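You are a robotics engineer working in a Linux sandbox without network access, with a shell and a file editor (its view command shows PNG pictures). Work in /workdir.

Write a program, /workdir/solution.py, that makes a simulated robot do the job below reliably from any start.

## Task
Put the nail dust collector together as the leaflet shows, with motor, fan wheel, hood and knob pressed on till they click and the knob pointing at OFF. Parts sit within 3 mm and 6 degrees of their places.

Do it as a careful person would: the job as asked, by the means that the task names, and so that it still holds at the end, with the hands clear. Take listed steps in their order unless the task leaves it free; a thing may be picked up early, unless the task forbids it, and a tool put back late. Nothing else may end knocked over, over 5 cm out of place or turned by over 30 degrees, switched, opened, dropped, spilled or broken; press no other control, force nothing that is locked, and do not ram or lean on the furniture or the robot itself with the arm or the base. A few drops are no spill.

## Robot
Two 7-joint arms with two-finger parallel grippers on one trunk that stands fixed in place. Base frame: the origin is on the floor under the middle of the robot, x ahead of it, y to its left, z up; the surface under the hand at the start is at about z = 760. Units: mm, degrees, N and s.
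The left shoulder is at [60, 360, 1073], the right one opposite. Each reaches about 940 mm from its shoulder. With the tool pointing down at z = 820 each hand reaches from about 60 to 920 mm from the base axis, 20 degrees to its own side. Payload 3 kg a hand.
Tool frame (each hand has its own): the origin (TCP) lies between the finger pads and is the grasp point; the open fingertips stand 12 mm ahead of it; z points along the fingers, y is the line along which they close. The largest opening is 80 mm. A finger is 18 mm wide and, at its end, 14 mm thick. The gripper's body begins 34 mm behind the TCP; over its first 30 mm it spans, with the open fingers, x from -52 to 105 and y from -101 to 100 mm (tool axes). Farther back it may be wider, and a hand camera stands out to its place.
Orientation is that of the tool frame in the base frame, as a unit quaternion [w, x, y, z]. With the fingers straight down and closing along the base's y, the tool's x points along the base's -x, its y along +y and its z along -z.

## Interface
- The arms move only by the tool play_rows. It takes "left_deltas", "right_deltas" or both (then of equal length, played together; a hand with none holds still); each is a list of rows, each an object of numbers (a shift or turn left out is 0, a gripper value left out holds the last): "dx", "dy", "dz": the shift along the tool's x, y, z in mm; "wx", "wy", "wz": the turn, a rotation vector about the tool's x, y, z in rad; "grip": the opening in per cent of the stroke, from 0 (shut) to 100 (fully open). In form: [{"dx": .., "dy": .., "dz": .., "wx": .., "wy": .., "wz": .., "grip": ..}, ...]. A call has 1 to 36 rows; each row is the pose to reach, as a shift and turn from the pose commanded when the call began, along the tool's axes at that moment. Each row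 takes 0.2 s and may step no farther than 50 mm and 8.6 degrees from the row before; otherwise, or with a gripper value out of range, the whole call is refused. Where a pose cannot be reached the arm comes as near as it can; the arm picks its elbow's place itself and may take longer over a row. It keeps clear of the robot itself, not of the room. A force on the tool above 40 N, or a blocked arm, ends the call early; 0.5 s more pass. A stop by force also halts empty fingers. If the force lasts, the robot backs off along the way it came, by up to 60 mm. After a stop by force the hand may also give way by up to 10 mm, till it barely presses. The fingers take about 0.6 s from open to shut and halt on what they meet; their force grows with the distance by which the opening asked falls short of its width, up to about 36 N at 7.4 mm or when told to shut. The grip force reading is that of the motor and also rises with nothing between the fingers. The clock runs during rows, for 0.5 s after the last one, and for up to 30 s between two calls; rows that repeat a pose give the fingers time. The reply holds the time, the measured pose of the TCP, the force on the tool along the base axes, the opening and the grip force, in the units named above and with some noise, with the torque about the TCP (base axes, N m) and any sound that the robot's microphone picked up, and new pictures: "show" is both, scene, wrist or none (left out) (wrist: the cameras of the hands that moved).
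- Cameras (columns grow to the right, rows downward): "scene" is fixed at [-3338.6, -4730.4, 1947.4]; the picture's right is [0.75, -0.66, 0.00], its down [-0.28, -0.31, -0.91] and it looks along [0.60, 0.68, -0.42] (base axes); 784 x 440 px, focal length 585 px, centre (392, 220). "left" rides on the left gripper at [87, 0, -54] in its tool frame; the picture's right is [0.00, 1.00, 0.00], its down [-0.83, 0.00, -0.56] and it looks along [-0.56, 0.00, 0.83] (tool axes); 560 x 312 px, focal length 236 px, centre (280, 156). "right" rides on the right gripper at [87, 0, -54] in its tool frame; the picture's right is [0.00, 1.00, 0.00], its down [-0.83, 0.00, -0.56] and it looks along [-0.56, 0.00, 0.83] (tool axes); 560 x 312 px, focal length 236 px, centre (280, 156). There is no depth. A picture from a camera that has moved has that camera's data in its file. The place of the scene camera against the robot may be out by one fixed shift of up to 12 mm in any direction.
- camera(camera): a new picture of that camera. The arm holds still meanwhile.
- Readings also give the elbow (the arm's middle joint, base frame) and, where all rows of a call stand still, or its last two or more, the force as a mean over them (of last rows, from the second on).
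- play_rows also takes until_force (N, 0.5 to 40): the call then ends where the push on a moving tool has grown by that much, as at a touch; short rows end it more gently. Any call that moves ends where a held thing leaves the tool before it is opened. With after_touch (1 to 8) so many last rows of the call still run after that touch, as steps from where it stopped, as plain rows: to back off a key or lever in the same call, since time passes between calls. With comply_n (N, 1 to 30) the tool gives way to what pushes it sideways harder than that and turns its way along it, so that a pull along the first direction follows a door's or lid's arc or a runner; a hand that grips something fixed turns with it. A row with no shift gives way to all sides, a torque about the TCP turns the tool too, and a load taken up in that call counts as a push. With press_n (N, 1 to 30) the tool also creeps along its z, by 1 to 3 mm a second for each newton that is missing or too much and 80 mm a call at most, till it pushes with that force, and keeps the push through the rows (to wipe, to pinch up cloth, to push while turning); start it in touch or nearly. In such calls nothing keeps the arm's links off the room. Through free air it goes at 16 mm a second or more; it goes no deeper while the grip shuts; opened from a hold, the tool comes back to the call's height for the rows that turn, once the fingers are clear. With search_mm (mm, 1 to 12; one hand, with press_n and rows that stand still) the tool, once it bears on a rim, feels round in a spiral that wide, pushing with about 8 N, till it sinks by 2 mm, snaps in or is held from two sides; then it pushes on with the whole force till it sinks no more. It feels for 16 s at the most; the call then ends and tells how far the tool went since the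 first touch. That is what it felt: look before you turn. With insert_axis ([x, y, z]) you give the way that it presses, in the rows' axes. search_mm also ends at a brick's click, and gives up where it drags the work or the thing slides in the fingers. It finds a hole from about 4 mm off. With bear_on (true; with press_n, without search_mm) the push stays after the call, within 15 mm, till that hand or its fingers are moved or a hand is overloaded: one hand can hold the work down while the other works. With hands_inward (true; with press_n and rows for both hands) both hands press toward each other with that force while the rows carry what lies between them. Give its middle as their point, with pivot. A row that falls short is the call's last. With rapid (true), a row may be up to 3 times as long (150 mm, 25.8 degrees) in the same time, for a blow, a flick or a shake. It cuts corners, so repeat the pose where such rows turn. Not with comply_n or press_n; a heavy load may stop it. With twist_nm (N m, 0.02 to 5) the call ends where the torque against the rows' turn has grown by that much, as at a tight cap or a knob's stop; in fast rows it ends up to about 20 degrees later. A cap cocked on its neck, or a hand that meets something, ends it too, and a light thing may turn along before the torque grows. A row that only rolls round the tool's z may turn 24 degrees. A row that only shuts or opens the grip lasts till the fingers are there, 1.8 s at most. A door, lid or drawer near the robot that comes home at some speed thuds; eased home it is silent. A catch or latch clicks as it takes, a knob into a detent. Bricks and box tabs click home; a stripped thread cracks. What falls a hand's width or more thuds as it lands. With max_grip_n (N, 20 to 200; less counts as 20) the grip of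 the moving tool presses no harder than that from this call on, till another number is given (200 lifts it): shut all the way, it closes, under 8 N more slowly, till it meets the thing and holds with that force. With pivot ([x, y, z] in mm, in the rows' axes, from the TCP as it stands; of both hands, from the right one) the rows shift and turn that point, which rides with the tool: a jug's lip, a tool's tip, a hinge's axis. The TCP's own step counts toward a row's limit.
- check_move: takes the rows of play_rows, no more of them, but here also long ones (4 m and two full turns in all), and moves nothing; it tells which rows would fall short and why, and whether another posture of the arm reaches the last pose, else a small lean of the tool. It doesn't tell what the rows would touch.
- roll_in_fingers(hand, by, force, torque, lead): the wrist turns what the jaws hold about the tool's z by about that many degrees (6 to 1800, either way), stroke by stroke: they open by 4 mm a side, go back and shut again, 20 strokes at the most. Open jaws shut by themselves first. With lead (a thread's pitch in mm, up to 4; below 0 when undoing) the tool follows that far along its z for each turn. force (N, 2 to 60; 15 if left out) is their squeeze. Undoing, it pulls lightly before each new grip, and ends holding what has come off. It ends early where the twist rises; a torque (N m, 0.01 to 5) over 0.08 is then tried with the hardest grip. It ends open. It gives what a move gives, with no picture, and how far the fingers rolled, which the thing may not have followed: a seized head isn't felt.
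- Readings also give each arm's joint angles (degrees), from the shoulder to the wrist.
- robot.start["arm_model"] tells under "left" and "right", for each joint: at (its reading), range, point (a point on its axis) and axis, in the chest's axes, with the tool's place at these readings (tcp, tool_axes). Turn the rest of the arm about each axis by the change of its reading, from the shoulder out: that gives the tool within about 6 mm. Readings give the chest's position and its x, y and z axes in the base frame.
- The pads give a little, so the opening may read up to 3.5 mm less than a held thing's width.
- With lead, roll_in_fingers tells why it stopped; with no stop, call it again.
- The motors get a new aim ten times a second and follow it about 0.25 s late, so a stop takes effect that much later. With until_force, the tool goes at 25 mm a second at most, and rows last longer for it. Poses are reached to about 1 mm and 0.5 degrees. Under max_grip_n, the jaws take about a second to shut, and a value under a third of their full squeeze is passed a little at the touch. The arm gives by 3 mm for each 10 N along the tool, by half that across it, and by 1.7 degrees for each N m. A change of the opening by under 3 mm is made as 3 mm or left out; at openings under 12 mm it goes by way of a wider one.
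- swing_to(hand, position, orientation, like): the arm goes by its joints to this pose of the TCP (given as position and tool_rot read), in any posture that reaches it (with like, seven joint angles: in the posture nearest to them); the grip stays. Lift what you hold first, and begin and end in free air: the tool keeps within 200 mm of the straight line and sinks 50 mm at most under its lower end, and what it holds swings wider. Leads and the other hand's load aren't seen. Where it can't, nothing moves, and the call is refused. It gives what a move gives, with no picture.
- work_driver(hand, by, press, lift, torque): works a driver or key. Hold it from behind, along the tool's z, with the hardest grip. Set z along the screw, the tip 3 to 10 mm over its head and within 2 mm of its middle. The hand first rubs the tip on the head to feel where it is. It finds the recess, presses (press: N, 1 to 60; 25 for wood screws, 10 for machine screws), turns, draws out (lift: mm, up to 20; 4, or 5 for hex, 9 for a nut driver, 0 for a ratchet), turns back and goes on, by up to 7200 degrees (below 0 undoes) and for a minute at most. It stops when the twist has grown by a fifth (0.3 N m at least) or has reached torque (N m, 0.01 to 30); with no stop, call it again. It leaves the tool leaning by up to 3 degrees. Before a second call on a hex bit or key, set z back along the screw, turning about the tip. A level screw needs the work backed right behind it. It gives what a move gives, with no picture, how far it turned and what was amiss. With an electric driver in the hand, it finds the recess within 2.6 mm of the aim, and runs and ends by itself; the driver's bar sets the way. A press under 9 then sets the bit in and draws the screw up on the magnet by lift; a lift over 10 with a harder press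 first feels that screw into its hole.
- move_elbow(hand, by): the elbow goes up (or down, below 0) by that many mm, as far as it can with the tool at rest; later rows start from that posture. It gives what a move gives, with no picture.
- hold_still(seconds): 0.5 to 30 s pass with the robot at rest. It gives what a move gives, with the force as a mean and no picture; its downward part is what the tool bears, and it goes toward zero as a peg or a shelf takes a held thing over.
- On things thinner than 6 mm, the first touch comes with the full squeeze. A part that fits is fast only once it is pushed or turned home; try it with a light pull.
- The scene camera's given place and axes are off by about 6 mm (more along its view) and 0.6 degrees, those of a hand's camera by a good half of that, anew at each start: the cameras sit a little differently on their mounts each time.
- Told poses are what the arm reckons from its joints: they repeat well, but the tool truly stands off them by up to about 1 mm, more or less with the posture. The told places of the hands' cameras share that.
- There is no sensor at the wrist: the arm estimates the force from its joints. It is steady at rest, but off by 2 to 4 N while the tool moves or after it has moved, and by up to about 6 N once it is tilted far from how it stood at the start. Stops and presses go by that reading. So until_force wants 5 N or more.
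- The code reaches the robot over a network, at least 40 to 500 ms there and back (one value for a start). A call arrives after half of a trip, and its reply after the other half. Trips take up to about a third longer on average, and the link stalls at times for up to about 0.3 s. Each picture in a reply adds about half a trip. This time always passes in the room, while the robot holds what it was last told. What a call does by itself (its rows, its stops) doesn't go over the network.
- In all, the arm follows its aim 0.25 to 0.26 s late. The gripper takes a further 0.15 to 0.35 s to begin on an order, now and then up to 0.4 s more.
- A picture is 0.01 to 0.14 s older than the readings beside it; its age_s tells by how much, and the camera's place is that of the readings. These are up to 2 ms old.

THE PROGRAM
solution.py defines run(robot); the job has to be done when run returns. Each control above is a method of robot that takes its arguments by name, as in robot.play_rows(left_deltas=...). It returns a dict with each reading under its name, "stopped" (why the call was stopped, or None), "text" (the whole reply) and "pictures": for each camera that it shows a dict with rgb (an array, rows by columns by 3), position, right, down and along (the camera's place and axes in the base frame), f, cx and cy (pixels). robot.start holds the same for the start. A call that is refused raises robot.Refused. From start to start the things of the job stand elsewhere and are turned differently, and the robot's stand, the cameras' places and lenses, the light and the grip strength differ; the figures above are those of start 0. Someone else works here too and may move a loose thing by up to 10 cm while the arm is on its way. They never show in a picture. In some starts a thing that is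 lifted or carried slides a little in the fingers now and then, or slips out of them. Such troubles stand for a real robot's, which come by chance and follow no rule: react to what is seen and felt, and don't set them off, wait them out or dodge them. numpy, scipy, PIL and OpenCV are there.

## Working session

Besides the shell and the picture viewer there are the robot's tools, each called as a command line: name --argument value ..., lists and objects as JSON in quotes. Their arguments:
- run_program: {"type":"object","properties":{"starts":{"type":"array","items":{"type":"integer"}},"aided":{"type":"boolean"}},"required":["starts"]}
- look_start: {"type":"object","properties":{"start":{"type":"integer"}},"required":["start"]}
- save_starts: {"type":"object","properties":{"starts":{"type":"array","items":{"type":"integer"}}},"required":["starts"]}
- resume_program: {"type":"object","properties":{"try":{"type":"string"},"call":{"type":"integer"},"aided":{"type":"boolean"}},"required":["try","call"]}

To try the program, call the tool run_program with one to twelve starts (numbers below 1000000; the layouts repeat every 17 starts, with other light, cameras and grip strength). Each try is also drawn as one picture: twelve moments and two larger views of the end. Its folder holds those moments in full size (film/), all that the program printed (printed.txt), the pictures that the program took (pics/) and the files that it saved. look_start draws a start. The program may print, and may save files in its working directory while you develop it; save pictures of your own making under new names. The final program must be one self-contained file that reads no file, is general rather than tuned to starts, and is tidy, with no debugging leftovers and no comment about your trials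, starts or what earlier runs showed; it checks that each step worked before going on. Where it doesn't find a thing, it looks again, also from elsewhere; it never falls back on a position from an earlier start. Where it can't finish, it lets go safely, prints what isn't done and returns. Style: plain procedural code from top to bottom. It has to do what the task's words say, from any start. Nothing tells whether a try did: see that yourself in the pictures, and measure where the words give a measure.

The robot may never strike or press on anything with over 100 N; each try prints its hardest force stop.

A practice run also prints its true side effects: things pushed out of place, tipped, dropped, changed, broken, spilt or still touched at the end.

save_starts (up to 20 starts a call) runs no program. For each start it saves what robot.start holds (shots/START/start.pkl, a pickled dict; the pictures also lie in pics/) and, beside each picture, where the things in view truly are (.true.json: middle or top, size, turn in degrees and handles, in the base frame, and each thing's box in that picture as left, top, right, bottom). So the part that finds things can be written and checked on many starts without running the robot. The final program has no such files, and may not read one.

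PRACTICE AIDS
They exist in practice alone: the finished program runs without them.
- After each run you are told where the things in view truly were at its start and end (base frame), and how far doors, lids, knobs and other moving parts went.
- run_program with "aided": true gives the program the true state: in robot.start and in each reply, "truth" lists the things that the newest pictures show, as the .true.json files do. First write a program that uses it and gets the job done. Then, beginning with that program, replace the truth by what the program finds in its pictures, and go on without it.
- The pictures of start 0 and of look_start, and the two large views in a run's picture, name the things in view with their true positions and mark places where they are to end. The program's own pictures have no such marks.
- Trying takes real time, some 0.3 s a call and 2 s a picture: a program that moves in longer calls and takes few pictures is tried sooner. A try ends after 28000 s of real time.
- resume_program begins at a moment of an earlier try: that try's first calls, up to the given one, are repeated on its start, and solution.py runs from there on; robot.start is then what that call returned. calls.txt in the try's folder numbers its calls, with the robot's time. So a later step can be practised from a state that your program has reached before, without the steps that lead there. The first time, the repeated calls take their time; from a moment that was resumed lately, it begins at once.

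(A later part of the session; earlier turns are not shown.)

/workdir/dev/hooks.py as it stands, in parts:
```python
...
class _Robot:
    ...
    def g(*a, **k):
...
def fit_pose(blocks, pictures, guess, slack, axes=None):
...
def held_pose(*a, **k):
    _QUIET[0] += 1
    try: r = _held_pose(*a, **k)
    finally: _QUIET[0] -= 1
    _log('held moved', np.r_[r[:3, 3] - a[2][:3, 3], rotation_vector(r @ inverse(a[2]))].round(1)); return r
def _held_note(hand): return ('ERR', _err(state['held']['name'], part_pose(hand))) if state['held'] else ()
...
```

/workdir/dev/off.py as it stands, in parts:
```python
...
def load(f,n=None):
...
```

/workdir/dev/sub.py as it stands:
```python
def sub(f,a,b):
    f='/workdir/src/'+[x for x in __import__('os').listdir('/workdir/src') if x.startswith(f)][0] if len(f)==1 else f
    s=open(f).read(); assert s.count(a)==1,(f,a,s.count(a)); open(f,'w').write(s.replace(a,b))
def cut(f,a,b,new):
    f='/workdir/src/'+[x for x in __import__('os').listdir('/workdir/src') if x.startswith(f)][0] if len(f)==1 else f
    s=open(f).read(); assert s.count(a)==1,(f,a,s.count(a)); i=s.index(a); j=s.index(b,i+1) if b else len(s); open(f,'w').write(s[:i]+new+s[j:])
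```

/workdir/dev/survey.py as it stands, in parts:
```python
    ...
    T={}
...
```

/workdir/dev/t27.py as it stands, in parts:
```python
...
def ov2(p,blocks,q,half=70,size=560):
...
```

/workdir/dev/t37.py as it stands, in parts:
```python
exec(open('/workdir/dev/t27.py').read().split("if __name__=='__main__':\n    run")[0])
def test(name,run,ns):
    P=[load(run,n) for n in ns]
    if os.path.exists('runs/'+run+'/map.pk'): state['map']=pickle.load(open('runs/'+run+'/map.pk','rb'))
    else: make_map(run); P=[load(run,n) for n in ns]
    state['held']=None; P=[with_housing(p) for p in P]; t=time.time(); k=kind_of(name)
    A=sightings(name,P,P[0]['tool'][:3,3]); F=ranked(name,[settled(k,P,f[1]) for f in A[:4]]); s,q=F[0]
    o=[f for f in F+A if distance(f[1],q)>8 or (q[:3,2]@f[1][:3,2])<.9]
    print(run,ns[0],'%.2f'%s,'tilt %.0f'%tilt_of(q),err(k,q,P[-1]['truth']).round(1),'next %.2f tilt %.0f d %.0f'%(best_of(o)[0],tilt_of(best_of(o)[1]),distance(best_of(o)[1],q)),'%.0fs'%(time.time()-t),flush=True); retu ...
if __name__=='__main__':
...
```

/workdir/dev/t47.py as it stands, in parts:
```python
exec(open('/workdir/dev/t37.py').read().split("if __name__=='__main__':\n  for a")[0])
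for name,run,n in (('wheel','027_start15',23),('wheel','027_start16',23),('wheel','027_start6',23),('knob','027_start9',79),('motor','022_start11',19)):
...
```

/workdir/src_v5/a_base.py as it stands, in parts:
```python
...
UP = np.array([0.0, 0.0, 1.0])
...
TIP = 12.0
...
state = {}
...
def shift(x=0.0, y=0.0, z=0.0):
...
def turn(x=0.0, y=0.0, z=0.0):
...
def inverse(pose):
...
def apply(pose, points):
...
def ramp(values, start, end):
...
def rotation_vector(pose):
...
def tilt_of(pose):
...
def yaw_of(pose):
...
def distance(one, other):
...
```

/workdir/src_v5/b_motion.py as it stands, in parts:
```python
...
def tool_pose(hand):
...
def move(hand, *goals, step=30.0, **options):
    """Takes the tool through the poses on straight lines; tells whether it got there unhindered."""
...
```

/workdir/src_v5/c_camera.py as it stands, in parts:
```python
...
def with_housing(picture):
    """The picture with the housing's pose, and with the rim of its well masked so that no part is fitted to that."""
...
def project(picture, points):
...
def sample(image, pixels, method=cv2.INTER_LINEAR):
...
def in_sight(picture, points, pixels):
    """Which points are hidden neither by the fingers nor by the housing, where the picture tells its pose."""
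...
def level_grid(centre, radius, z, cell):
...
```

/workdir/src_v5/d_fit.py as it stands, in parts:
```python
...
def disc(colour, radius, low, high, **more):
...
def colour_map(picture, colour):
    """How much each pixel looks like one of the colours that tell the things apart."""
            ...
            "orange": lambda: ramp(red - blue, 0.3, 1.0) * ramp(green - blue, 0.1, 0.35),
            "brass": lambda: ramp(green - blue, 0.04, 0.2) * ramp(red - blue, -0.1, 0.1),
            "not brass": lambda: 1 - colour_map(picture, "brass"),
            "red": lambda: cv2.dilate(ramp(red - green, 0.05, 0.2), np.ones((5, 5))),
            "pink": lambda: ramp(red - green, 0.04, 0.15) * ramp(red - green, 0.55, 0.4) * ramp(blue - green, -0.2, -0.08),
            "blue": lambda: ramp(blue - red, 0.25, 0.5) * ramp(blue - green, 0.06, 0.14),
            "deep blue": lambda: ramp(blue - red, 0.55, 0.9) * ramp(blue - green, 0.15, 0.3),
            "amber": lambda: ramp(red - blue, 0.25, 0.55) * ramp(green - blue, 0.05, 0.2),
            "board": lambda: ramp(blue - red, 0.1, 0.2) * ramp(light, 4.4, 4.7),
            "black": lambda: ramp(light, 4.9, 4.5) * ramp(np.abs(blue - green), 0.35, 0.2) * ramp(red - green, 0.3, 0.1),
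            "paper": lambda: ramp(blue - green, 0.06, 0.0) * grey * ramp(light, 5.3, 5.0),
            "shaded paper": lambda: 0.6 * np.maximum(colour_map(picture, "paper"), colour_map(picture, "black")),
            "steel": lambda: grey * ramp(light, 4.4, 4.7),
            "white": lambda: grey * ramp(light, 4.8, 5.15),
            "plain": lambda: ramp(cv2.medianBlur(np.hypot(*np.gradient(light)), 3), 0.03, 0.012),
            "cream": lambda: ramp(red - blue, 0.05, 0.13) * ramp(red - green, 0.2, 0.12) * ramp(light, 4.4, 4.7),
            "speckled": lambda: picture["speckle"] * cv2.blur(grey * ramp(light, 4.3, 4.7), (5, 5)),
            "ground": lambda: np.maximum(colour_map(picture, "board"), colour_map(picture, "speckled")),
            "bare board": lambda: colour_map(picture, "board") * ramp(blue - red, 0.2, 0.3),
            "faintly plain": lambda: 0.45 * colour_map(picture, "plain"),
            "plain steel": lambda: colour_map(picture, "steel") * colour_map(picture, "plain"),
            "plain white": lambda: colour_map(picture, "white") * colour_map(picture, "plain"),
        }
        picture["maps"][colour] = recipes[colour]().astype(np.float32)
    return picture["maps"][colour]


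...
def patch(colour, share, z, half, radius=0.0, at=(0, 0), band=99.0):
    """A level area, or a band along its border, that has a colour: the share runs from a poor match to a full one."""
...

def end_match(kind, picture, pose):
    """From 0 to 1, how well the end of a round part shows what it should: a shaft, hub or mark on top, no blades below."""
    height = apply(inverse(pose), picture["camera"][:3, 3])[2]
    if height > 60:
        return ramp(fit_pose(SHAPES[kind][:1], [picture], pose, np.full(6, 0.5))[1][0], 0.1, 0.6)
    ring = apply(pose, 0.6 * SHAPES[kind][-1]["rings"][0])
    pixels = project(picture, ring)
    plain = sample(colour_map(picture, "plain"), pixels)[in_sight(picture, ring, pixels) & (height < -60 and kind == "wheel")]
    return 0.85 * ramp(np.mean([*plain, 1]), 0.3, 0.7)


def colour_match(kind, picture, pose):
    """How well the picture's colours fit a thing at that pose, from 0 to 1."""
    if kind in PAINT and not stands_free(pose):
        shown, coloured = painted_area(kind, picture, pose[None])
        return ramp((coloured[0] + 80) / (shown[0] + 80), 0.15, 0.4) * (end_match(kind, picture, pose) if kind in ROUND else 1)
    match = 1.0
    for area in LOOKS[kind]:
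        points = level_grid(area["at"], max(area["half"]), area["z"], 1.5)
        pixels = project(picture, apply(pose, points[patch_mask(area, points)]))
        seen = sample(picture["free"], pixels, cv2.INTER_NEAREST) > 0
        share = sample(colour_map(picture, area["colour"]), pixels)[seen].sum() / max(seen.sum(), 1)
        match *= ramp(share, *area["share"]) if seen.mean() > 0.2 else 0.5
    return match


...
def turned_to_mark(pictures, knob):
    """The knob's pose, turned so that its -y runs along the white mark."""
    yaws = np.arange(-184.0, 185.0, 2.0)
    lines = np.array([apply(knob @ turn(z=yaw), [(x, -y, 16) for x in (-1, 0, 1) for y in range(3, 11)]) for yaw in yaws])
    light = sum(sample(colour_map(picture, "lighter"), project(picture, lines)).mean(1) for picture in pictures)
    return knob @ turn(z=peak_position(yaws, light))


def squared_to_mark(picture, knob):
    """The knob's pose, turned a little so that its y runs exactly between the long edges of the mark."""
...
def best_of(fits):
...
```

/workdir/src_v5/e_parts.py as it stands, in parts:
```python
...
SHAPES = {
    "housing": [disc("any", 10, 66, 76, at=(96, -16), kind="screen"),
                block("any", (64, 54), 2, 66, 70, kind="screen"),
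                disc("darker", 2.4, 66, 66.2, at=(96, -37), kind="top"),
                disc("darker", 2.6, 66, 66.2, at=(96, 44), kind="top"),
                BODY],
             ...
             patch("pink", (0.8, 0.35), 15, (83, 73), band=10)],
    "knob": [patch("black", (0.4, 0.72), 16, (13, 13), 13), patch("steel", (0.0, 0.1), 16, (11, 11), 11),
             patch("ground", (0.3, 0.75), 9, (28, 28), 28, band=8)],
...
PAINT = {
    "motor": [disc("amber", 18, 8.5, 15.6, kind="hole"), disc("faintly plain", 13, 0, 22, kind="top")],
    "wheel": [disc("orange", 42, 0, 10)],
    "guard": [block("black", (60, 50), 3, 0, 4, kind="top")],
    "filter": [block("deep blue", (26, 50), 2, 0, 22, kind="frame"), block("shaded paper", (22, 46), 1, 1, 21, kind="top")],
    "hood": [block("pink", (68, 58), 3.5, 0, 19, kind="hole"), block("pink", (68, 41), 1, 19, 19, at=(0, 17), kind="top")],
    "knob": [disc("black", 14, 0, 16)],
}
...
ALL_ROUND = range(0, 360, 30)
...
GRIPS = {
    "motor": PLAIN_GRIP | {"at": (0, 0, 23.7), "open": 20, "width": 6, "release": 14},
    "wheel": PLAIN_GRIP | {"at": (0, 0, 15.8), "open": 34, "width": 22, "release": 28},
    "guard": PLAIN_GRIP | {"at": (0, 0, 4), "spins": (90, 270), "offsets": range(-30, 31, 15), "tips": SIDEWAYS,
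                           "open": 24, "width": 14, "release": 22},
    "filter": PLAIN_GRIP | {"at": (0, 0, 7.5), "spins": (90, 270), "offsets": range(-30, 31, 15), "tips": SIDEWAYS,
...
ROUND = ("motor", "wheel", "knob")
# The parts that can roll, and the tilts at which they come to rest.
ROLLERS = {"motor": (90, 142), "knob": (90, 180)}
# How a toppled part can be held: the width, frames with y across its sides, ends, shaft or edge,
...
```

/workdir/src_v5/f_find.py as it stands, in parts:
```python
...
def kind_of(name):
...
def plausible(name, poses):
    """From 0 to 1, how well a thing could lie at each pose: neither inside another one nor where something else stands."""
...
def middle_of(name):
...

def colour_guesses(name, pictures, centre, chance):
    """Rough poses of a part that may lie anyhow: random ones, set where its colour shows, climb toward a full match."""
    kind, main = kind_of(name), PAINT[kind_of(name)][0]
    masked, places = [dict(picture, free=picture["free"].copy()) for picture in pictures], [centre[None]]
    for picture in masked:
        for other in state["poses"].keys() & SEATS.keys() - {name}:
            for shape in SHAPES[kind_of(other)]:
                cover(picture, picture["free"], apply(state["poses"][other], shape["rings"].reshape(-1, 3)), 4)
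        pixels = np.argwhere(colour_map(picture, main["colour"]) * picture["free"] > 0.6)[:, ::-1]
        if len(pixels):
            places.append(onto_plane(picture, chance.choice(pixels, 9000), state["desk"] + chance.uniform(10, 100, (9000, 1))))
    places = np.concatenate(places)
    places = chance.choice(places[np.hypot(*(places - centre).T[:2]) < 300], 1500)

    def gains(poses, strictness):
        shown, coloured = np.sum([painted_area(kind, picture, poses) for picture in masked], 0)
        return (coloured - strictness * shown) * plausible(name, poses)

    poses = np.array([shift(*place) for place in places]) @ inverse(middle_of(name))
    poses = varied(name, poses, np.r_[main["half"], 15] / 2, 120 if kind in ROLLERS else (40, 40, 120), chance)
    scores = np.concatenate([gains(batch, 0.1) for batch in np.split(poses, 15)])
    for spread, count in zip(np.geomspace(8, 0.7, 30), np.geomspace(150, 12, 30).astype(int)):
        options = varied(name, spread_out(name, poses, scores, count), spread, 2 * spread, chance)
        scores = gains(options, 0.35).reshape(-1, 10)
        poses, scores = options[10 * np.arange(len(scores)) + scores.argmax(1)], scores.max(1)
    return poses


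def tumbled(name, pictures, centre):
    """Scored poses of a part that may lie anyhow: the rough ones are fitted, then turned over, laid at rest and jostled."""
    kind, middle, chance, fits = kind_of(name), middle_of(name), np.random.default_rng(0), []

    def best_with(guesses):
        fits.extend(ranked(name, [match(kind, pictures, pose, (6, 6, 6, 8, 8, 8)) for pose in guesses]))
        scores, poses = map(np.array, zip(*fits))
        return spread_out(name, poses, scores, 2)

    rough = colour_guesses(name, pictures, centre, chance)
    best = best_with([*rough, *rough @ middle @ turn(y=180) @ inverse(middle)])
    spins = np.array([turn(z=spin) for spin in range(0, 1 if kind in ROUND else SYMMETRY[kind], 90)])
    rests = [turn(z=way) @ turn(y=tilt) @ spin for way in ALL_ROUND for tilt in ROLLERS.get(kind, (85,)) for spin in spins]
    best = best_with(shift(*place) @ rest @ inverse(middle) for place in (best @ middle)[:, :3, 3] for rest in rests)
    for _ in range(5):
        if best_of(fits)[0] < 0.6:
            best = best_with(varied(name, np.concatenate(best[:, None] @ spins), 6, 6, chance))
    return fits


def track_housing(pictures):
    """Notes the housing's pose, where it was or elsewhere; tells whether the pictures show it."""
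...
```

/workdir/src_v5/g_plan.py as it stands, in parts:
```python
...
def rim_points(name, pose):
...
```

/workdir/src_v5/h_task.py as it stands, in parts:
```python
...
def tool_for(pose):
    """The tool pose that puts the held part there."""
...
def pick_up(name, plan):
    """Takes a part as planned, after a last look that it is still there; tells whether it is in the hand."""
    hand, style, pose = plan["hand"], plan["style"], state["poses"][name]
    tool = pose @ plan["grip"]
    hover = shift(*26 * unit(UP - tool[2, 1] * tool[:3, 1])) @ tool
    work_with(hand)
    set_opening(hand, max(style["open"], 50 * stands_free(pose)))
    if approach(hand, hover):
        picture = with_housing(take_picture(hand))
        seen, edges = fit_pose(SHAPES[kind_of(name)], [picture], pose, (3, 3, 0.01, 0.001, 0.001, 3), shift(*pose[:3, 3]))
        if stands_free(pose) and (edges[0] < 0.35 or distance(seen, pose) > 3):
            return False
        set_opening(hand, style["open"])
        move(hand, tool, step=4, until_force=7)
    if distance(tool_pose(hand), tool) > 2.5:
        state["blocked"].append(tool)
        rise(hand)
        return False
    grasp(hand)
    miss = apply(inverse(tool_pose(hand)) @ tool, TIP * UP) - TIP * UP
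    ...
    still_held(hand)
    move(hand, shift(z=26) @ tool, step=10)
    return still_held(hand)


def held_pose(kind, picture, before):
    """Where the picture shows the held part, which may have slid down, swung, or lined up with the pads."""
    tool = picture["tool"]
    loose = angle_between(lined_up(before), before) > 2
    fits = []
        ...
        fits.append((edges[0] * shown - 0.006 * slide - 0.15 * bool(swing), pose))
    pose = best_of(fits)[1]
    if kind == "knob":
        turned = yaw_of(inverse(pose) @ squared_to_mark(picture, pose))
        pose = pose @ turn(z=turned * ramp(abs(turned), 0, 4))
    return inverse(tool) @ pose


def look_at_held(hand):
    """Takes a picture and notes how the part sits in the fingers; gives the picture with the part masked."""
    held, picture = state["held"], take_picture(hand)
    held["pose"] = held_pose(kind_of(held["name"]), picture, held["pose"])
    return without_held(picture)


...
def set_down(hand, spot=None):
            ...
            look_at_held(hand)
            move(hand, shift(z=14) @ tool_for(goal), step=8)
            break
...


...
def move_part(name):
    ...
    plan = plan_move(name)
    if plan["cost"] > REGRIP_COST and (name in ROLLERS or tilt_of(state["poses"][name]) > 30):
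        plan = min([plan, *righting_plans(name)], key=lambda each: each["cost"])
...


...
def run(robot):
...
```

View /workdir/out/a.png

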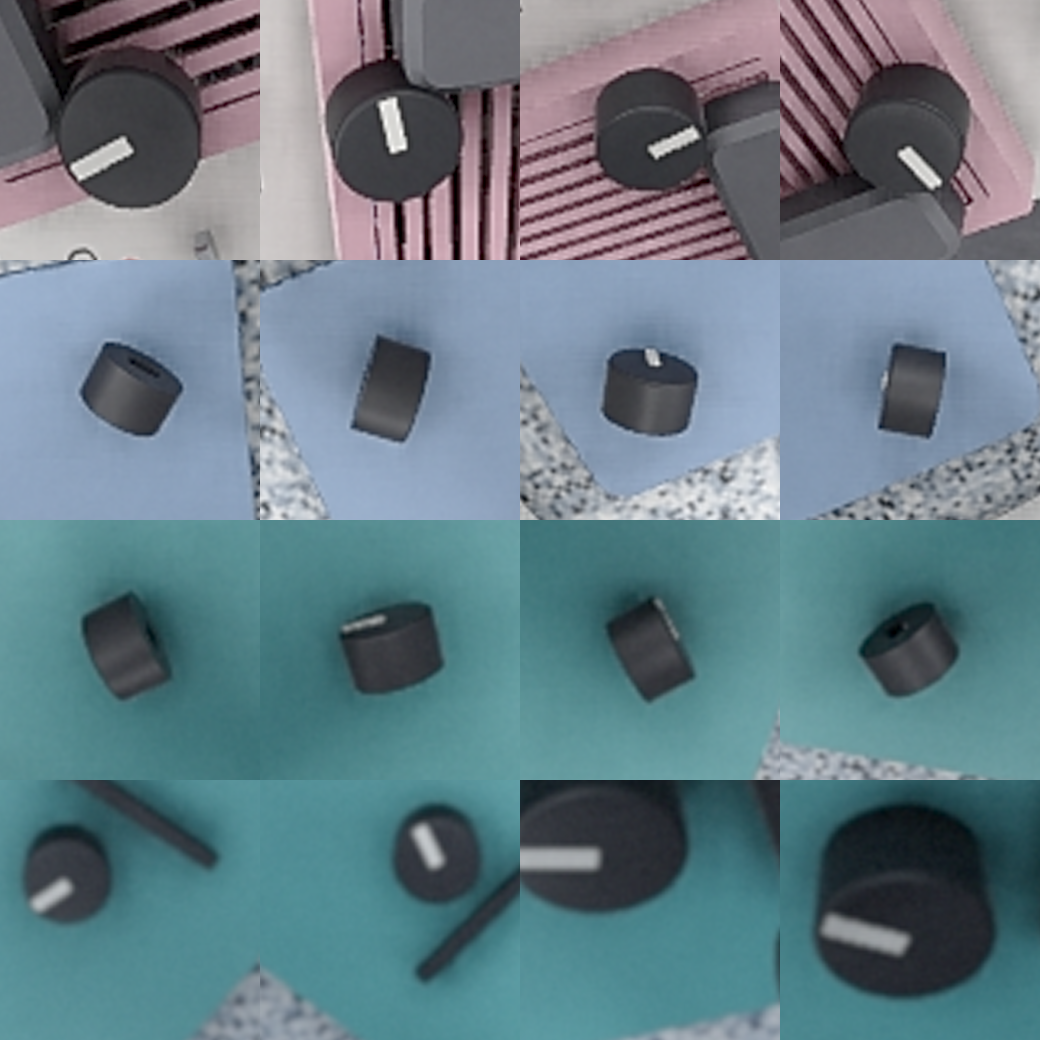

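```bash
cd /workdir && cat > /tmp/e.py <<'EOF'
exec(open('/workdir/dev/sub.py').read())
cut('d','def end_match','def colour_match','''def eye_height(picture, pose):
    return apply(inverse(pose), picture["camera"][:3, 3])[2]


def end_match(kind, picture, pose):
    """From 0 to 1, how well the end of a round part that faces the camera looks like its top or its underside."""
    height, rim = eye_height(picture, pose), SHAPES[kind][-1]["rings"][0]
    if kind == "knob" and abs(height - 8) > 50:
        face = np.concatenate([rim * share for share in (0.15, 0.35, 0.55)]) + 16 * UP * (height > 0)
        light = sample(colour_map(picture, "lighter"), project(picture, apply(pose, face)))
        marked = ramp(light.max() - np.median(light), 0.9, 1.7)
        return marked if height > 0 else 1 - marked
    if height > 60:
        return ramp(fit_pose(SHAPES[kind][:1], [picture], pose, np.full(6, 0.5))[1][0], 0.1, 0.6)
    if kind == "wheel" and height < -60:
        ring = apply(pose, 0.6 * rim)
        pixels = project(picture, ring)
        return 0.85 * ramp(np.mean([1, *sample(colour_map(picture, "plain"), pixels)[in_sight(picture, ring, pixels)]]), 0.3, 0.7)
    return 0.85


''')
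sub('d','''    light = sum(sample(colour_map(picture, "lighter"), project(picture, lines)).mean(1) for picture in pictures)
''','''    light = sum(sample(colour_map(picture, "lighter"), project(picture, lines)).mean(1) * ramp(eye_height(picture, knob), 30, 90)
                for picture in pictures)
''')
sub('e','ROLLERS = {"motor": (90, 142), "knob": (90, 180)}','ROLLERS = {"motor": (0, 90, 142), "knob": (0, 90, 180)}')
sub('f','''    return fits


def track_housing''','''    best_with(best @ over)
    return fits


def track_housing''')
sub('f','''    rough = colour_guesses(name, pictures, centre, chance)
    best = best_with([*rough, *rough @ middle @ turn(y=180) @ inverse(middle)])''','''    rough, over = colour_guesses(name, pictures, centre, chance), middle @ turn(y=180) @ inverse(middle)
    best = best_with([*rough, *rough @ over])''')
sub('h','''    pose = best_of(fits)[1]
    if kind == "knob":
        turned = yaw_of(inverse(pose) @ squared_to_mark(picture, pose))
        pose = pose @ turn(z=turned * ramp(abs(turned), 0, 4))
    return inverse(tool) @ pose
''','''    pose = best_of(fits)[1]
    if kind in ROUND and held["style"] is not GRIPS[kind]:
        pose = pose @ turn(z=-yaw_of(inverse(tool @ before) @ pose))
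    elif kind == "knob":
        turned = yaw_of(inverse(pose) @ squared_to_mark(picture, pose))
        pose = pose @ turn(z=turned * ramp(abs(turned), 0, 4))
    return inverse(tool) @ pose
''')
sub('h','def held_pose(kind, picture, before):','def held_pose(held, picture):')
sub('h','''    tool = picture["tool"]
    loose''','''    kind, before, tool = kind_of(held["name"]), held["pose"], picture["tool"]
    loose''')
sub('h','held_pose(kind_of(held["name"]), picture, held["pose"])','held_pose(held, picture)')
sub('h','''(name in ROLLERS or tilt_of(state["poses"][name]) > 30):''','''tilt_of(state["poses"][name]) > 25:''')
sub('h','move(hand, shift(z=14) @ tool_for(goal), step=8)','move(hand, shift(z=16) @ tool_for(goal), step=4, until_force=12)')
sub('h','''    if distance(tool_pose(hand), tool) > 2.5:
''','''    rims = rim_points(name, inverse(plan["grip"]))
    overlap = TIP - rims[np.abs(rims[:, 0]) < 10, 2].min(initial=TIP)
    if distance(tool_pose(hand), tool) > np.clip(overlap - 7, 2.5, 6):
''')
s=open('/workdir/dev/hooks.py').read().replace("a[2][:3, 3], rotation_vector(r @ inverse(a[2]))","a[0]['pose'][:3, 3], rotation_vector(r @ inverse(a[0]['pose']))"); open('/workdir/dev/hooks.py','w').write(s)
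EOF
python3 /tmp/e.py; sed -i "s/'%.0fs'%(time.time()-t),flush/'%.0fs'%(time.time()-t),q[:3,2].round(1),np.round([end_match(k,p,q) for p in P],1) if k in ROUND else '',flush/" dev/t37.py; (python3 dev/t37.py knob 034_10:63 034_10:85 034_3:104 034_3:83 034_3:89 034_3:118 034_8:90 ) > /tmp/o1 2>&1 &
(python3 dev/t37.py knob 027_9:68 027_6:90 027_6:102 034_10:117 034_10:92 034_3:111 027_11:94 ) > /tmp/o2 2>&1; wait; cat /tmp/o1 /tmp/o2
```

```text
034_start10 63 0.19 tilt 0 [  2.6  -4.4 -11.9  -8.6] next 0.19 tilt 164 d 54 20s [ 0. -0.  1.] [1.  1.  0.1 0. ]
034_start10 85 0.21 tilt 0 [341.  -29.4  -5.2 117.5] next 0.20 tilt 0 d 23 17s [-0. -0.  1.] [0.1 0.4 0.  0. ]
034_start3 104 0.84 tilt 90 [-0.9 -0.3 -1.3 67.5] next 0.58 tilt 170 d 7 14s [-0.5 -0.8 -0. ] [0.8 1.  0.8 1. ]
034_start3 83 0.45 tilt 163 [   1.5   -0.4   -6.4 -162.9] next 0.45 tilt 149 d 9 18s [ 0.3 -0.1 -1. ] [1. 1. 0. 1.]
034_start3 89 0.44 tilt 147 [ 0.  -0.6 -3.3 82. ] next 0.31 tilt 157 d 17 18s [-0.5 -0.3 -0.8] [1.  1.  0.  0.9]
034_start3 118 0.92 tilt 90 [-0.5 -0.8 -1.2 43.7] next 0.48 tilt 161 d 6 13s [ 1.  -0.3  0. ] [1.  0.8 1.  1. ]
034_start8 90 0.30 tilt 148 [  2.1   3.1 -10.6  46.2] next 0.29 tilt 97 d 219 18s [ 0.5 -0.2 -0.9] [1.  0.3 1.  1. ]
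027_start9 68 0.91 tilt 179 [  1.1   0.2  -0.7 -80.1] next 0.61 tilt 151 d 3 15s [ 0.  0. -1.] [1.  1.  1.  0.9]
027_start6 90 0.92 tilt 89 [  0.7  -0.6  -0.1 -10.1] next 0.40 tilt 21 d 12 13s [ 1.  -0.2  0. ] [1.  0.8 1.  1. ]
027_start6 102 0.90 tilt 180 [  0.8  -0.6  -0.9 -35.9] next 0.70 tilt 113 d 8 13s [ 0.  0. -1.] [1. 1. 1. 1.]
034_start10 117 0.26 tilt 0 [312.2  11.2  -9.3 -71.2] next 0.26 tilt 0 d 25 18s [-0. -0.  1.] [0.7 0.3 0.  0. ]
034_start10 92 0.98 tilt 179 [   0.7   -0.7   -0.2 -161.1] next 0.66 tilt 117 d 8 14s [ 0.  0. -1.] [0.9 1.  1.  1. ]
034_start3 111 0.80 tilt 0 [-0.  -0.9 -0.8  0.4] next 0.52 tilt 64 d 8 15s [ 0. -0.  1.] [1. 1. 1. 1.]
027_start11 94 0.51 tilt 0 [ 0.8 -0.   1.  -0.6] next 0.24 tilt 0 d 244 13s [0. 0. 1.] [1. 1. 1. 1.]
```

```bash
cd /workdir && cat > dev/t48.py <<'EOF'
exec(open('/workdir/dev/t37.py').read().split("if __name__=='__main__':\n  for a")[0])
rows=[]
for a in sys.argv[2:]:
    name=sys.argv[1]; run,n=a.split(':'); run=run.replace('_','_start'); P=[load(run,k) for k in range(int(n),int(n)+4)]; state['map']=pickle.load(open('runs/'+run+'/map.pk','rb')); state['held']=None; P=[with_housing(p) for p in P]
    T=np.array([t for t in P[-1]['truth'] if t['name'].startswith(NM[name][0])][0]['centre'])
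    G=colour_guesses(name,P,P[0]['tool'][:3,3],np.random.default_rng(0)); print(a,[tuple(int(x) for x in (g@middle_of(name))[:3,3]-T) for g in G[::2]])
    im=[ov2(p,[disc('any',1,0,0,kind='screen')],shift(*T),36,170) for p in P]+[ov2(dict(p,rgb=np.repeat(colour_map(p,'black')[...,None]*255,3,2)),[disc('any',1,0,0,kind='screen')],shift(*T),36,170) for p in P]
    rows.append(np.hstack(im))
cv2.imwrite('out/a.png',np.vstack(rows))
EOF
python3 dev/t48.py knob 034_10:63 034_10:85 034_10:117 034_3:83 034_3:89 034_8:90
```

```text
034_10:63 [(-34, 1, -4), (-36, 0, 5), (-37, 2, 4), (-83, -31, 4), (-82, -28, 3), (-83, -30, 6)]
034_10:85 [(-122, -8, 74), (-121, -4, 82), (-124, -2, 80), (-102, -34, 11), (-124, -6, 81), (-106, -32, 3)]
034_10:117 [(-142, 32, 33), (-142, 32, 34), (-140, 31, 35), (-130, 20, 88), (-129, 17, 88), (-130, 20, 84)]
034_3:83 [(42, -42, 77), (2, 8, 3), (7, 10, 3), (4, 10, 2), (58, -43, 61)]
034_3:89 [(8, 21, -12), (4, 19, -9), (6, 20, -10), (44, 30, -17), (43, 30, -16), (46, 27, -7)]
034_8:90 [(1, 10, -20), (1, 10, -19), (2, 10, -19), (-196, 78, 5), (-196, 76, 8), (-194, 74, 10)]
```

View /workdir/out/a.png

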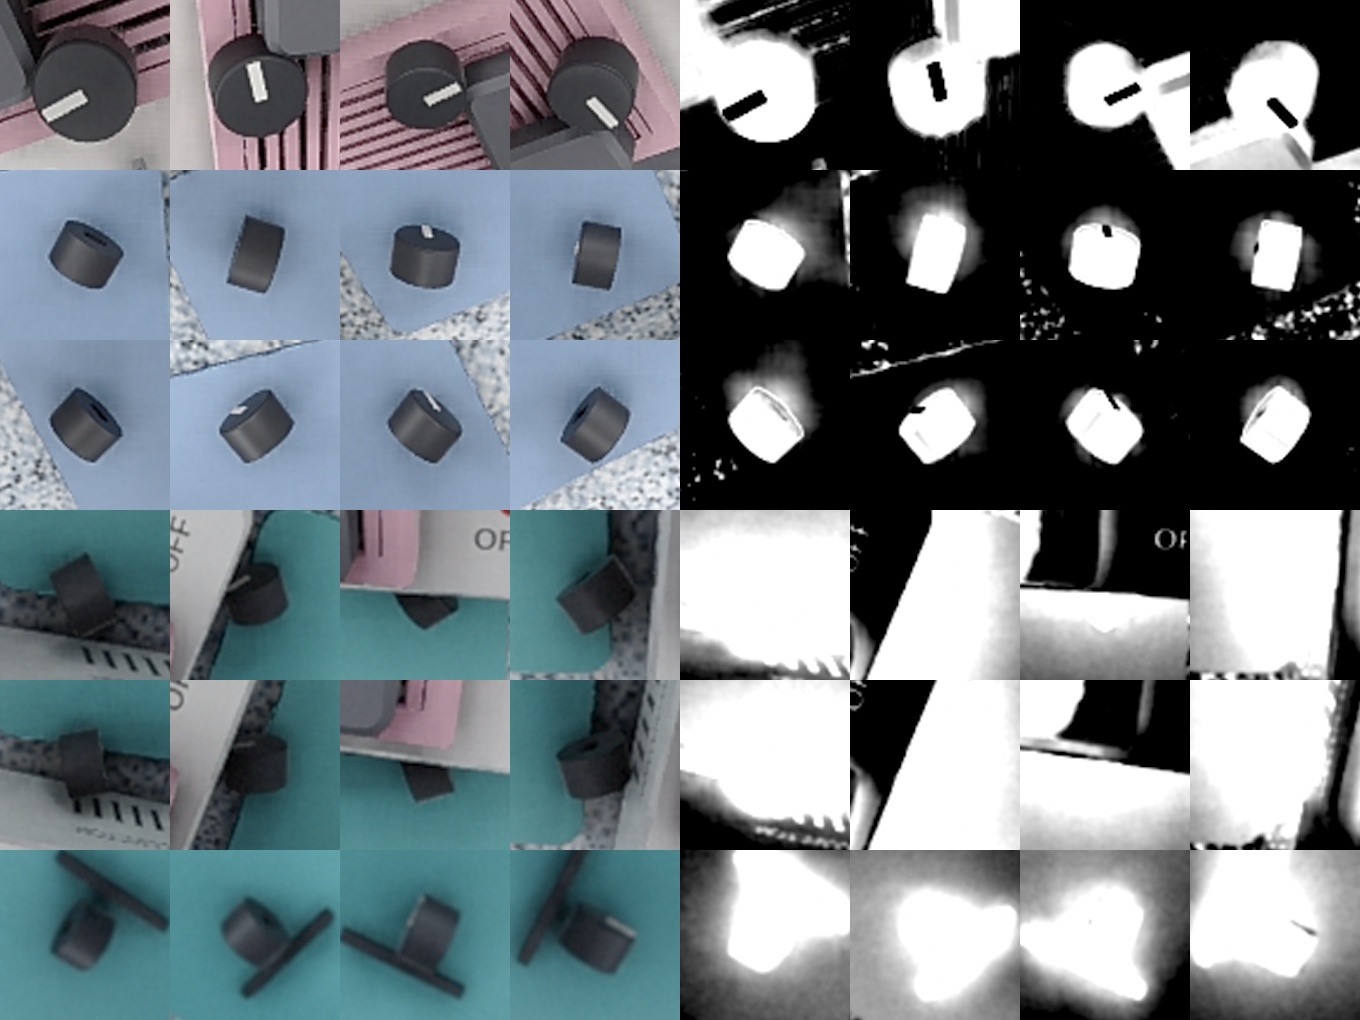

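```bash
cd /workdir && cat > /tmp/e.py <<'EOF'
exec(open('/workdir/dev/sub.py').read())
sub('d','''            "board": lambda: ramp(blue - red, 0.1, 0.2) * ramp(light, 4.4, 4.7),
''','''            "teal": lambda: ramp(green - red, 0.15, 0.3),
            "board": lambda: ramp(blue - red, 0.1, 0.2) * np.maximum(ramp(light, 4.4, 4.7), colour_map(picture, "teal")),
''')
sub('d','''            "paper": lambda''','''            "charcoal": lambda: colour_map(picture, "black") * (1 - colour_map(picture, "teal")),
            "paper": lambda''')
sub('e','"knob": [disc("black", 14, 0, 16)]','"knob": [disc("charcoal", 14, 0, 16)]')
sub('e','"knob": [patch("black", (0.4, 0.72)','"knob": [patch("charcoal", (0.4, 0.72)')
sub('f','def colour_guesses(','''def stands_out(name, pictures, poses):
    """From 0 to 1, how free of a small part's colour the pictures are all round each pose."""
    ring, places = np.array([24 * turn(z=way)[:3, 0] for way in ALL_ROUND]), (poses @ middle_of(name))[:, None, :3, 3]
    around = [sample(colour_map(picture, PAINT[name][0]["colour"]), project(picture, places + ring @ picture["camera"][:3, :3].T))
              for picture in pictures]
    return ramp(np.mean(around, (0, 2)), 0.8, 0.1)


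def colour_guesses(''')
sub('f','''        return (coloured - strictness * shown) * plausible(name, poses)
''','''        return (coloured - strictness * shown) * plausible(name, poses) * (stands_out(name, pictures, poses) if kind in ROLLERS else 1)
''')
sub('f','best_with([*rough, *rough @ over])','best_with([state["poses"][name], *rough, *rough @ over])')
EOF
python3 /tmp/e.py; (python3 dev/t37.py knob 034_10:63 034_10:85 034_10:117 034_3:83 034_3:89 034_8:90 027_6:86 027_11:94 034_13:56 ) > /tmp/o1 2>&1 &
(python3 dev/t37.py motor 022_0:19 022_11:19 022_15:19 022_16:19 022_2:19 022_6:19 022_7:19 022_9:19 ) > /tmp/o2 2>&1; wait; cat /tmp/o1 /tmp/o2
```

```text
034_start10 63 0.68 tilt 0 [ 0.2  0.4  0.2 -0.4] next 0.36 tilt 100 d 14 17s [ 0. -0.  1.] [1. 1. 1. 1.]
034_start10 85 0.86 tilt 90 [ 0.1 -0.   0.2  9.3] next 0.46 tilt 177 d 9 15s [ 1.  0. -0.] [0.9 0.8 1.  0.8]
034_start10 117 0.92 tilt 90 [-0.1 -0.2  0.7 28.4] next 0.52 tilt 141 d 8 15s [-0.5 -0.9 -0. ] [0.9 1.  1.  1. ]
034_start3 83 0.57 tilt 93 [ -0.   -0.9  -1.6 -71.4] next 0.36 tilt 105 d 16 19s [-0.6 -0.8 -0.1] [0.8 1.  0.  0.8]
034_start3 89 0.61 tilt 91 [ -0.6  -0.9  -1.3 -98.2] next 0.41 tilt 26 d 9 22s [-0.8 -0.6 -0. ] [0.8 0.8 0.8 1. ]
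034_start8 90 0.67 tilt 89 [ -0.4  -0.9  -0.5 101.7] next 0.35 tilt 100 d 12 15s [1. 0. 0.] [1.  1.  0.8 1. ]
027_start6 86 0.44 tilt 169 [  38.2 -232.8  -12.   -61. ] next 0.38 tilt 134 d 7 20s [ 0.   0.2 -1. ] [1. 1. 1. 1.]
027_start11 94 0.95 tilt 0 [ 0.8 -0.   1.  -0.5] next 0.65 tilt 115 d 13 15s [0. 0. 1.] [1. 1. 1. 1.]
034_start13 56 0.66 tilt 0 [-1.7  1.1  1.3 -4.9] next 0.25 tilt 172 d 281 20s [-0.  0.  1.] [1. 0. 1. 0.]
022_start0 19 0.80 tilt 0 [-0.4 -0.6 -0.7  0. ] next 0.24 tilt 0 d 283 22s [-0.  0.  1.] [1. 1. 1. 1.]
022_start11 19 0.62 tilt 141 [0.3 1.  0.1 0. ] next 0.30 tilt 143 d 7 17s [ 0.2  0.6 -0.8] [0.8 0.8 0.8 0.8]
022_start15 19 0.88 tilt 0 [-0.6 -0.3 -0.2 -0. ] next 0.30 tilt 0 d 324 21s [-0. -0.  1.] [1. 1. 1. 1.]
022_start16 19 0.59 tilt 0 [-0.2  0.9 -1.8  0. ] next 0.23 tilt 163 d 80 23s [-0. -0.  1.] [1.  1.  0.7 1. ]
022_start2 19 0.69 tilt 12 [ 0.3  0.3  0.  -0. ] next 0.33 tilt 3 d 395 20s [-0.1 -0.2  1. ] [1. 1. 1. 1.]
022_start6 19 0.70 tilt 0 [0.4 0.1 0.3 0. ] next 0.30 tilt 2 d 333 20s [-0.  0.  1.] [1. 1. 1. 1.]
022_start7 19 0.86 tilt 0 [ 0.8 -0.   0.5  0. ] next 0.34 tilt 1 d 329 22s [-0.  0.  1.] [1. 1. 1. 1.]
022_start9 19 0.60 tilt 91 [ 0.2  0.1 -0.3 -0. ] next 0.27 tilt 90 d 13 18s [-0.7  0.7 -0. ] [0.8 0.8 0.8 0.8]
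```

```bash
cd /workdir && cat > dev/t49.py <<'EOF'
exec(open('/workdir/dev/t37.py').read().split("if __name__=='__main__':\n  for a")[0])
rows=[]
for a in sys.argv[2:]:
    name=sys.argv[1]; run,n=a.split(':'); P,q=test(name,run.replace('_','_start'),range(int(n),int(n)+4)); print(apply(inverse(state['poses']['housing']),q[:3,3]), stands_out(name,P,q[None]) if name in ROLLERS else '')
    rows.append(np.hstack([ov2(p,SHAPES[kind_of(name)],q,36,260) for p in P]))
cv2.imwrite('out/a.png',np.vstack(rows))
EOF
python3 dev/t49.py knob 027_6:86
```

```text
027_start6 86 0.44 tilt 169 [  38.2 -232.8  -12.   -61. ] next 0.38 tilt 134 d 7 20s [ 0.   0.2 -1. ] [1. 1. 1. 1.]
[-93.48  35.72  15.25] [0.88]
```

View /workdir/out/a.png

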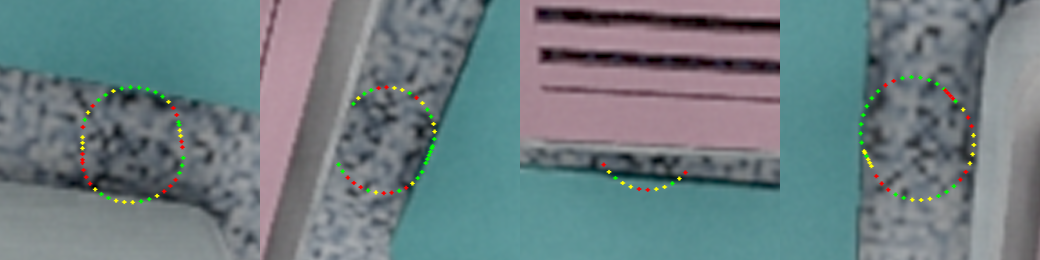

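```bash
cd /workdir && cat > /tmp/e.py <<'EOF'
exec(open('/workdir/dev/sub.py').read())
sub('d','''            "plain steel": lambda''','''            "plain charcoal": lambda: colour_map(picture, "charcoal") * cv2.dilate(colour_map(picture, "plain"), np.ones((7, 7))),
            "plain steel": lambda''')
sub('e','"knob": [disc("charcoal", 14, 0, 16)]','"knob": [disc("plain charcoal", 14, 0, 16)]')
EOF
python3 /tmp/e.py; python3 dev/t34.py 034_start1/ knob | grep pic;  python3 dev/t34.py 034_start4 knob | grep pic; (python3 dev/t37.py knob 034_10:63 034_10:85 034_10:117 034_3:83 034_3:89  ) > /tmp/o1 2>&1 &
(python3 dev/t37.py knob 034_8:90 027_6:86 027_9:68 034_14:74 034_4:55) > /tmp/o2 2>&1; wait; cat /tmp/o1 /tmp/o2; grep -n "def \|argv" dev/t31.py dev/survey.py | head
```

```text
   #226 pic53 0.95 [-259.  -84.    6.] lean [0.0, -0.0]
   #249 pic58 1.48 [ 96. -16.  67.] lean [-0.0, -0.0]
034_start10 63 0.68 tilt 0 [ 0.2  0.4  0.2 -0.4] next 0.32 tilt 100 d 14 17s [ 0. -0.  1.] [1. 1. 1. 1.]
034_start10 85 0.86 tilt 90 [ 0.1 -0.   0.2  9.3] next 0.39 tilt 90 d 16 19s [ 1.  0. -0.] [0.9 0.8 1.  0.8]
034_start10 117 0.92 tilt 90 [-0.1 -0.2  0.7 28.4] next 0.43 tilt 167 d 7 14s [-0.5 -0.9 -0. ] [0.9 1.  1.  1. ]
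034_start3 83 0.27 tilt 0 [176.6 207.5  -7.2  -6.3] next 0.25 tilt 178 d 264 20s [ 0. -0.  1.] [0. 1. 1. 0.]
034_start3 89 0.58 tilt 91 [ -0.6  -0.8  -1.4 -94.5] next 0.41 tilt 104 d 10 20s [-0.8 -0.6 -0. ] [0.8 0.7 0.8 1. ]
034_start8 90 0.25 tilt 97 [-206.5   96.5  -13.8    7.7] next 0.13 tilt 1 d 32 18s [-0.2  1.  -0.1] [1.  1.  1.  0.8]
027_start6 86 0.32 tilt 6 [-0.8  1.3 -0.7 26.5] next 0.30 tilt 0 d 9 20s [0.1 0.  1. ] [0.  0.6 0.  1. ]
027_start9 68 0.91 tilt 179 [  1.1   0.2  -0.7 -69.4] next 0.64 tilt 145 d 4 15s [ 0.  0. -1.] [1.  1.  1.  0.9]
034_start14 74 0.20 tilt 0 [722.2 440.  764.9  61.6] next 0.19 tilt 0 d 8 21s [0. 0. 1.] [0. 1. 1. 0.]
034_start4 55 1.48 tilt 0 [ 1.1  0.7  0.2 -0.1] next 0.28 tilt 102 d 13 15s [-0.  0.  1.] [1. 1. 1. 1.]
dev/t31.py:2:kinds=sys.argv[2].split(',')
dev/t31.py:3:if len(sys.argv)>3: exec(sys.argv[3])
dev/t31.py:4:for d in sorted(glob.glob('runs/%s*'%sys.argv[1])):Traceback (most recent call last):
  File "/workdir/dev/t34.py", line 4, in <module>
    t=open(d+'/log.txt').read(); t=t[t.index('===== '+(sys.argv[2] if len(sys.argv)>2 else '')):]; H=None; print(d[5:]); n=0
      ~~~~^^^^^^^^^^^^^^
NotADirectoryError: [Errno 20] Not a directory: 'runs/034_start1/before_filter1.pk/log.txt'
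```

```bash
cd /workdir && cat > dev/t50.py <<'EOF'
exec(open('/workdir/dev/t37.py').read().split("if __name__=='__main__':\n  for a")[0])
for a in sys.argv[1:]:
    run,n=a.split(':'); run=run.replace('_','_start'); P=[load(run,k) for k in range(int(n),int(n)+4)]
    T=np.array([t for t in P[-1]['truth'] if t['name'].startswith('speed')][0]['centre'])
    for X in [T]+([T+[38,-233,-12]] if a=='027_6:86' else []):
        o=[]
        for p in P:
            light=np.log(p['smooth'].mean(2)+15); g=cv2.medianBlur(np.hypot(*np.gradient(light)),5); e=cv2.erode(g,np.ones((5,5))); px=project(p,level_grid(X,7,X[2],1.).reshape(-1,3))
            o.append((np.median(sample(g,px))*100,np.median(sample(e,px))*100,np.median(sample(light,px)),sample(p['speckle'].astype(np.float32),px).mean(),sample(colour_map(p,'charcoal'),px).mean()))
        print(a,*np.round(o,1).T)
EOF
python3 dev/t50.py 034_10:85 034_3:83 034_8:90 027_6:86 027_9:68 034_13:56 034_13:60
```

```text
034_10:85 [5.1 4.3 4.  5.5] [3.3 3.6 1.8 2.4] [4.1 4.  4.1 4.3] [0.7 0.8 0.9 1. ] [1. 1. 1. 1.]
034_3:83 [3.9 4.6 6.3 4.5] [2.1 2.7 2.7 2.7] [3.7 3.4 3.9 3.4] [0.3 1.  1.  0.5] [1.  1.  0.6 0.9]
034_8:90 [5.  5.9 4.3 4.3] [3.7 4.5 2.9 3.3] [3.7 3.9 4.1 3.7] [0.7 0.8 0.6 0.6] [0.9 0.9 1.  1. ]
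027_6:86 [ 0.   3.8 13.8  8.8] [0.  1.4 9.3 5.3] [0.  4.4 4.3 4.3] [0.  0.7 1.  1. ] [0.  0.9 0.9 0.8]
027_6:86 [13.  12.3  0.7 11.3] [9.6 7.2 0.3 7.1] [4.5 4.7 5.1 4.7] [1.  1.  0.4 1. ] [0.8 0.6 0.1 0.5]
027_9:68 [4.6 4.1 4.2 6.7] [1.9 1.7 1.8 2.6] [3.8 3.8 3.7 3.8] [1.  1.  0.9 1. ] [1. 1. 1. 1.]
034_13:56 [3.8 1.1 5.9 0. ] [2.5 0.9 2.1 0. ] [4.1 5.2 4.  0. ] [0.9 0.1 0.8 0. ] [0.8 0.  0.8 0. ]
034_13:60 [2.2 1.5 2.2 0. ] [1.3 0.9 1.5 0. ] [4.1 5.2 4.1 0. ] [1.  0.4 0.9 0. ] [1.  0.  0.8 0. ]
```

```bash
cd /workdir && ls && wc -l src/*.py && grep -n "plain" src/*.py
```

```text
__pycache__
dev
out
pics
runs
shots
solution.py
src
src_v1
src_v2
src_v3
src_v4
src_v5
start0
  120 src/a_base.py
  167 src/b_motion.py
  207 src/c_camera.py
  344 src/d_fit.py
  117 src/e_parts.py
  302 src/f_find.py
  172 src/g_plan.py
  293 src/h_task.py
 1722 total
src/d_fit.py:154:            "plain": lambda: ramp(cv2.medianBlur(np.hypot(*np.gradient(light)), 3), 0.03, 0.012),
src/d_fit.py:159:            "faintly plain": lambda: 0.45 * colour_map(picture, "plain"),
src/d_fit.py:160:            "plain charcoal": lambda: colour_map(picture, "charcoal") * cv2.dilate(colour_map(picture, "plain"), np.ones((7, 7))),
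src/d_fit.py:161:            "plain steel": lambda: colour_map(picture, "steel") * colour_map(picture, "plain"),
src/d_fit.py:162:            "plain white": lambda: colour_map(picture, "white") * colour_map(picture, "plain"),
src/d_fit.py:207:        return 0.85 * ramp(np.mean([1, *sample(colour_map(picture, "plain"), pixels)[in_sight(picture, ring, pixels)]]), 0.3, 0.7)
src/e_parts.py:29:    "housing": [patch("plain white", (0.35, 0.7), 66, (24, 64), at=(93, 0)),
src/e_parts.py:30:                patch("plain white", (0.15, 0.6), 66, (97, 67), 12, at=(22, 0), band=10),
src/e_parts.py:31:                patch("plain white", (0.9, 0.45), 66, (112, 82), 22, at=(22, 0), band=8),
src/e_parts.py:33:    "motor": [patch("steel", (0.35, 0.7), 22, (16, 16), 16, band=10), patch("plain", (0.0, 0.45), 22, (14, 14), 14, band=6),
src/e_parts.py:34:              patch("plain", (1.0, 0.55), 26, (4, 4), 4), patch("plain steel", (0.6, 0.25), 22, (25, 25), 25, band=7),
src/e_parts.py:49:    "motor": [disc("amber", 18, 8.5, 15.6, kind="hole"), disc("faintly plain", 13, 0, 22, kind="top")],
src/e_parts.py:54:    "knob": [disc("plain charcoal", 14, 0, 16)],
```

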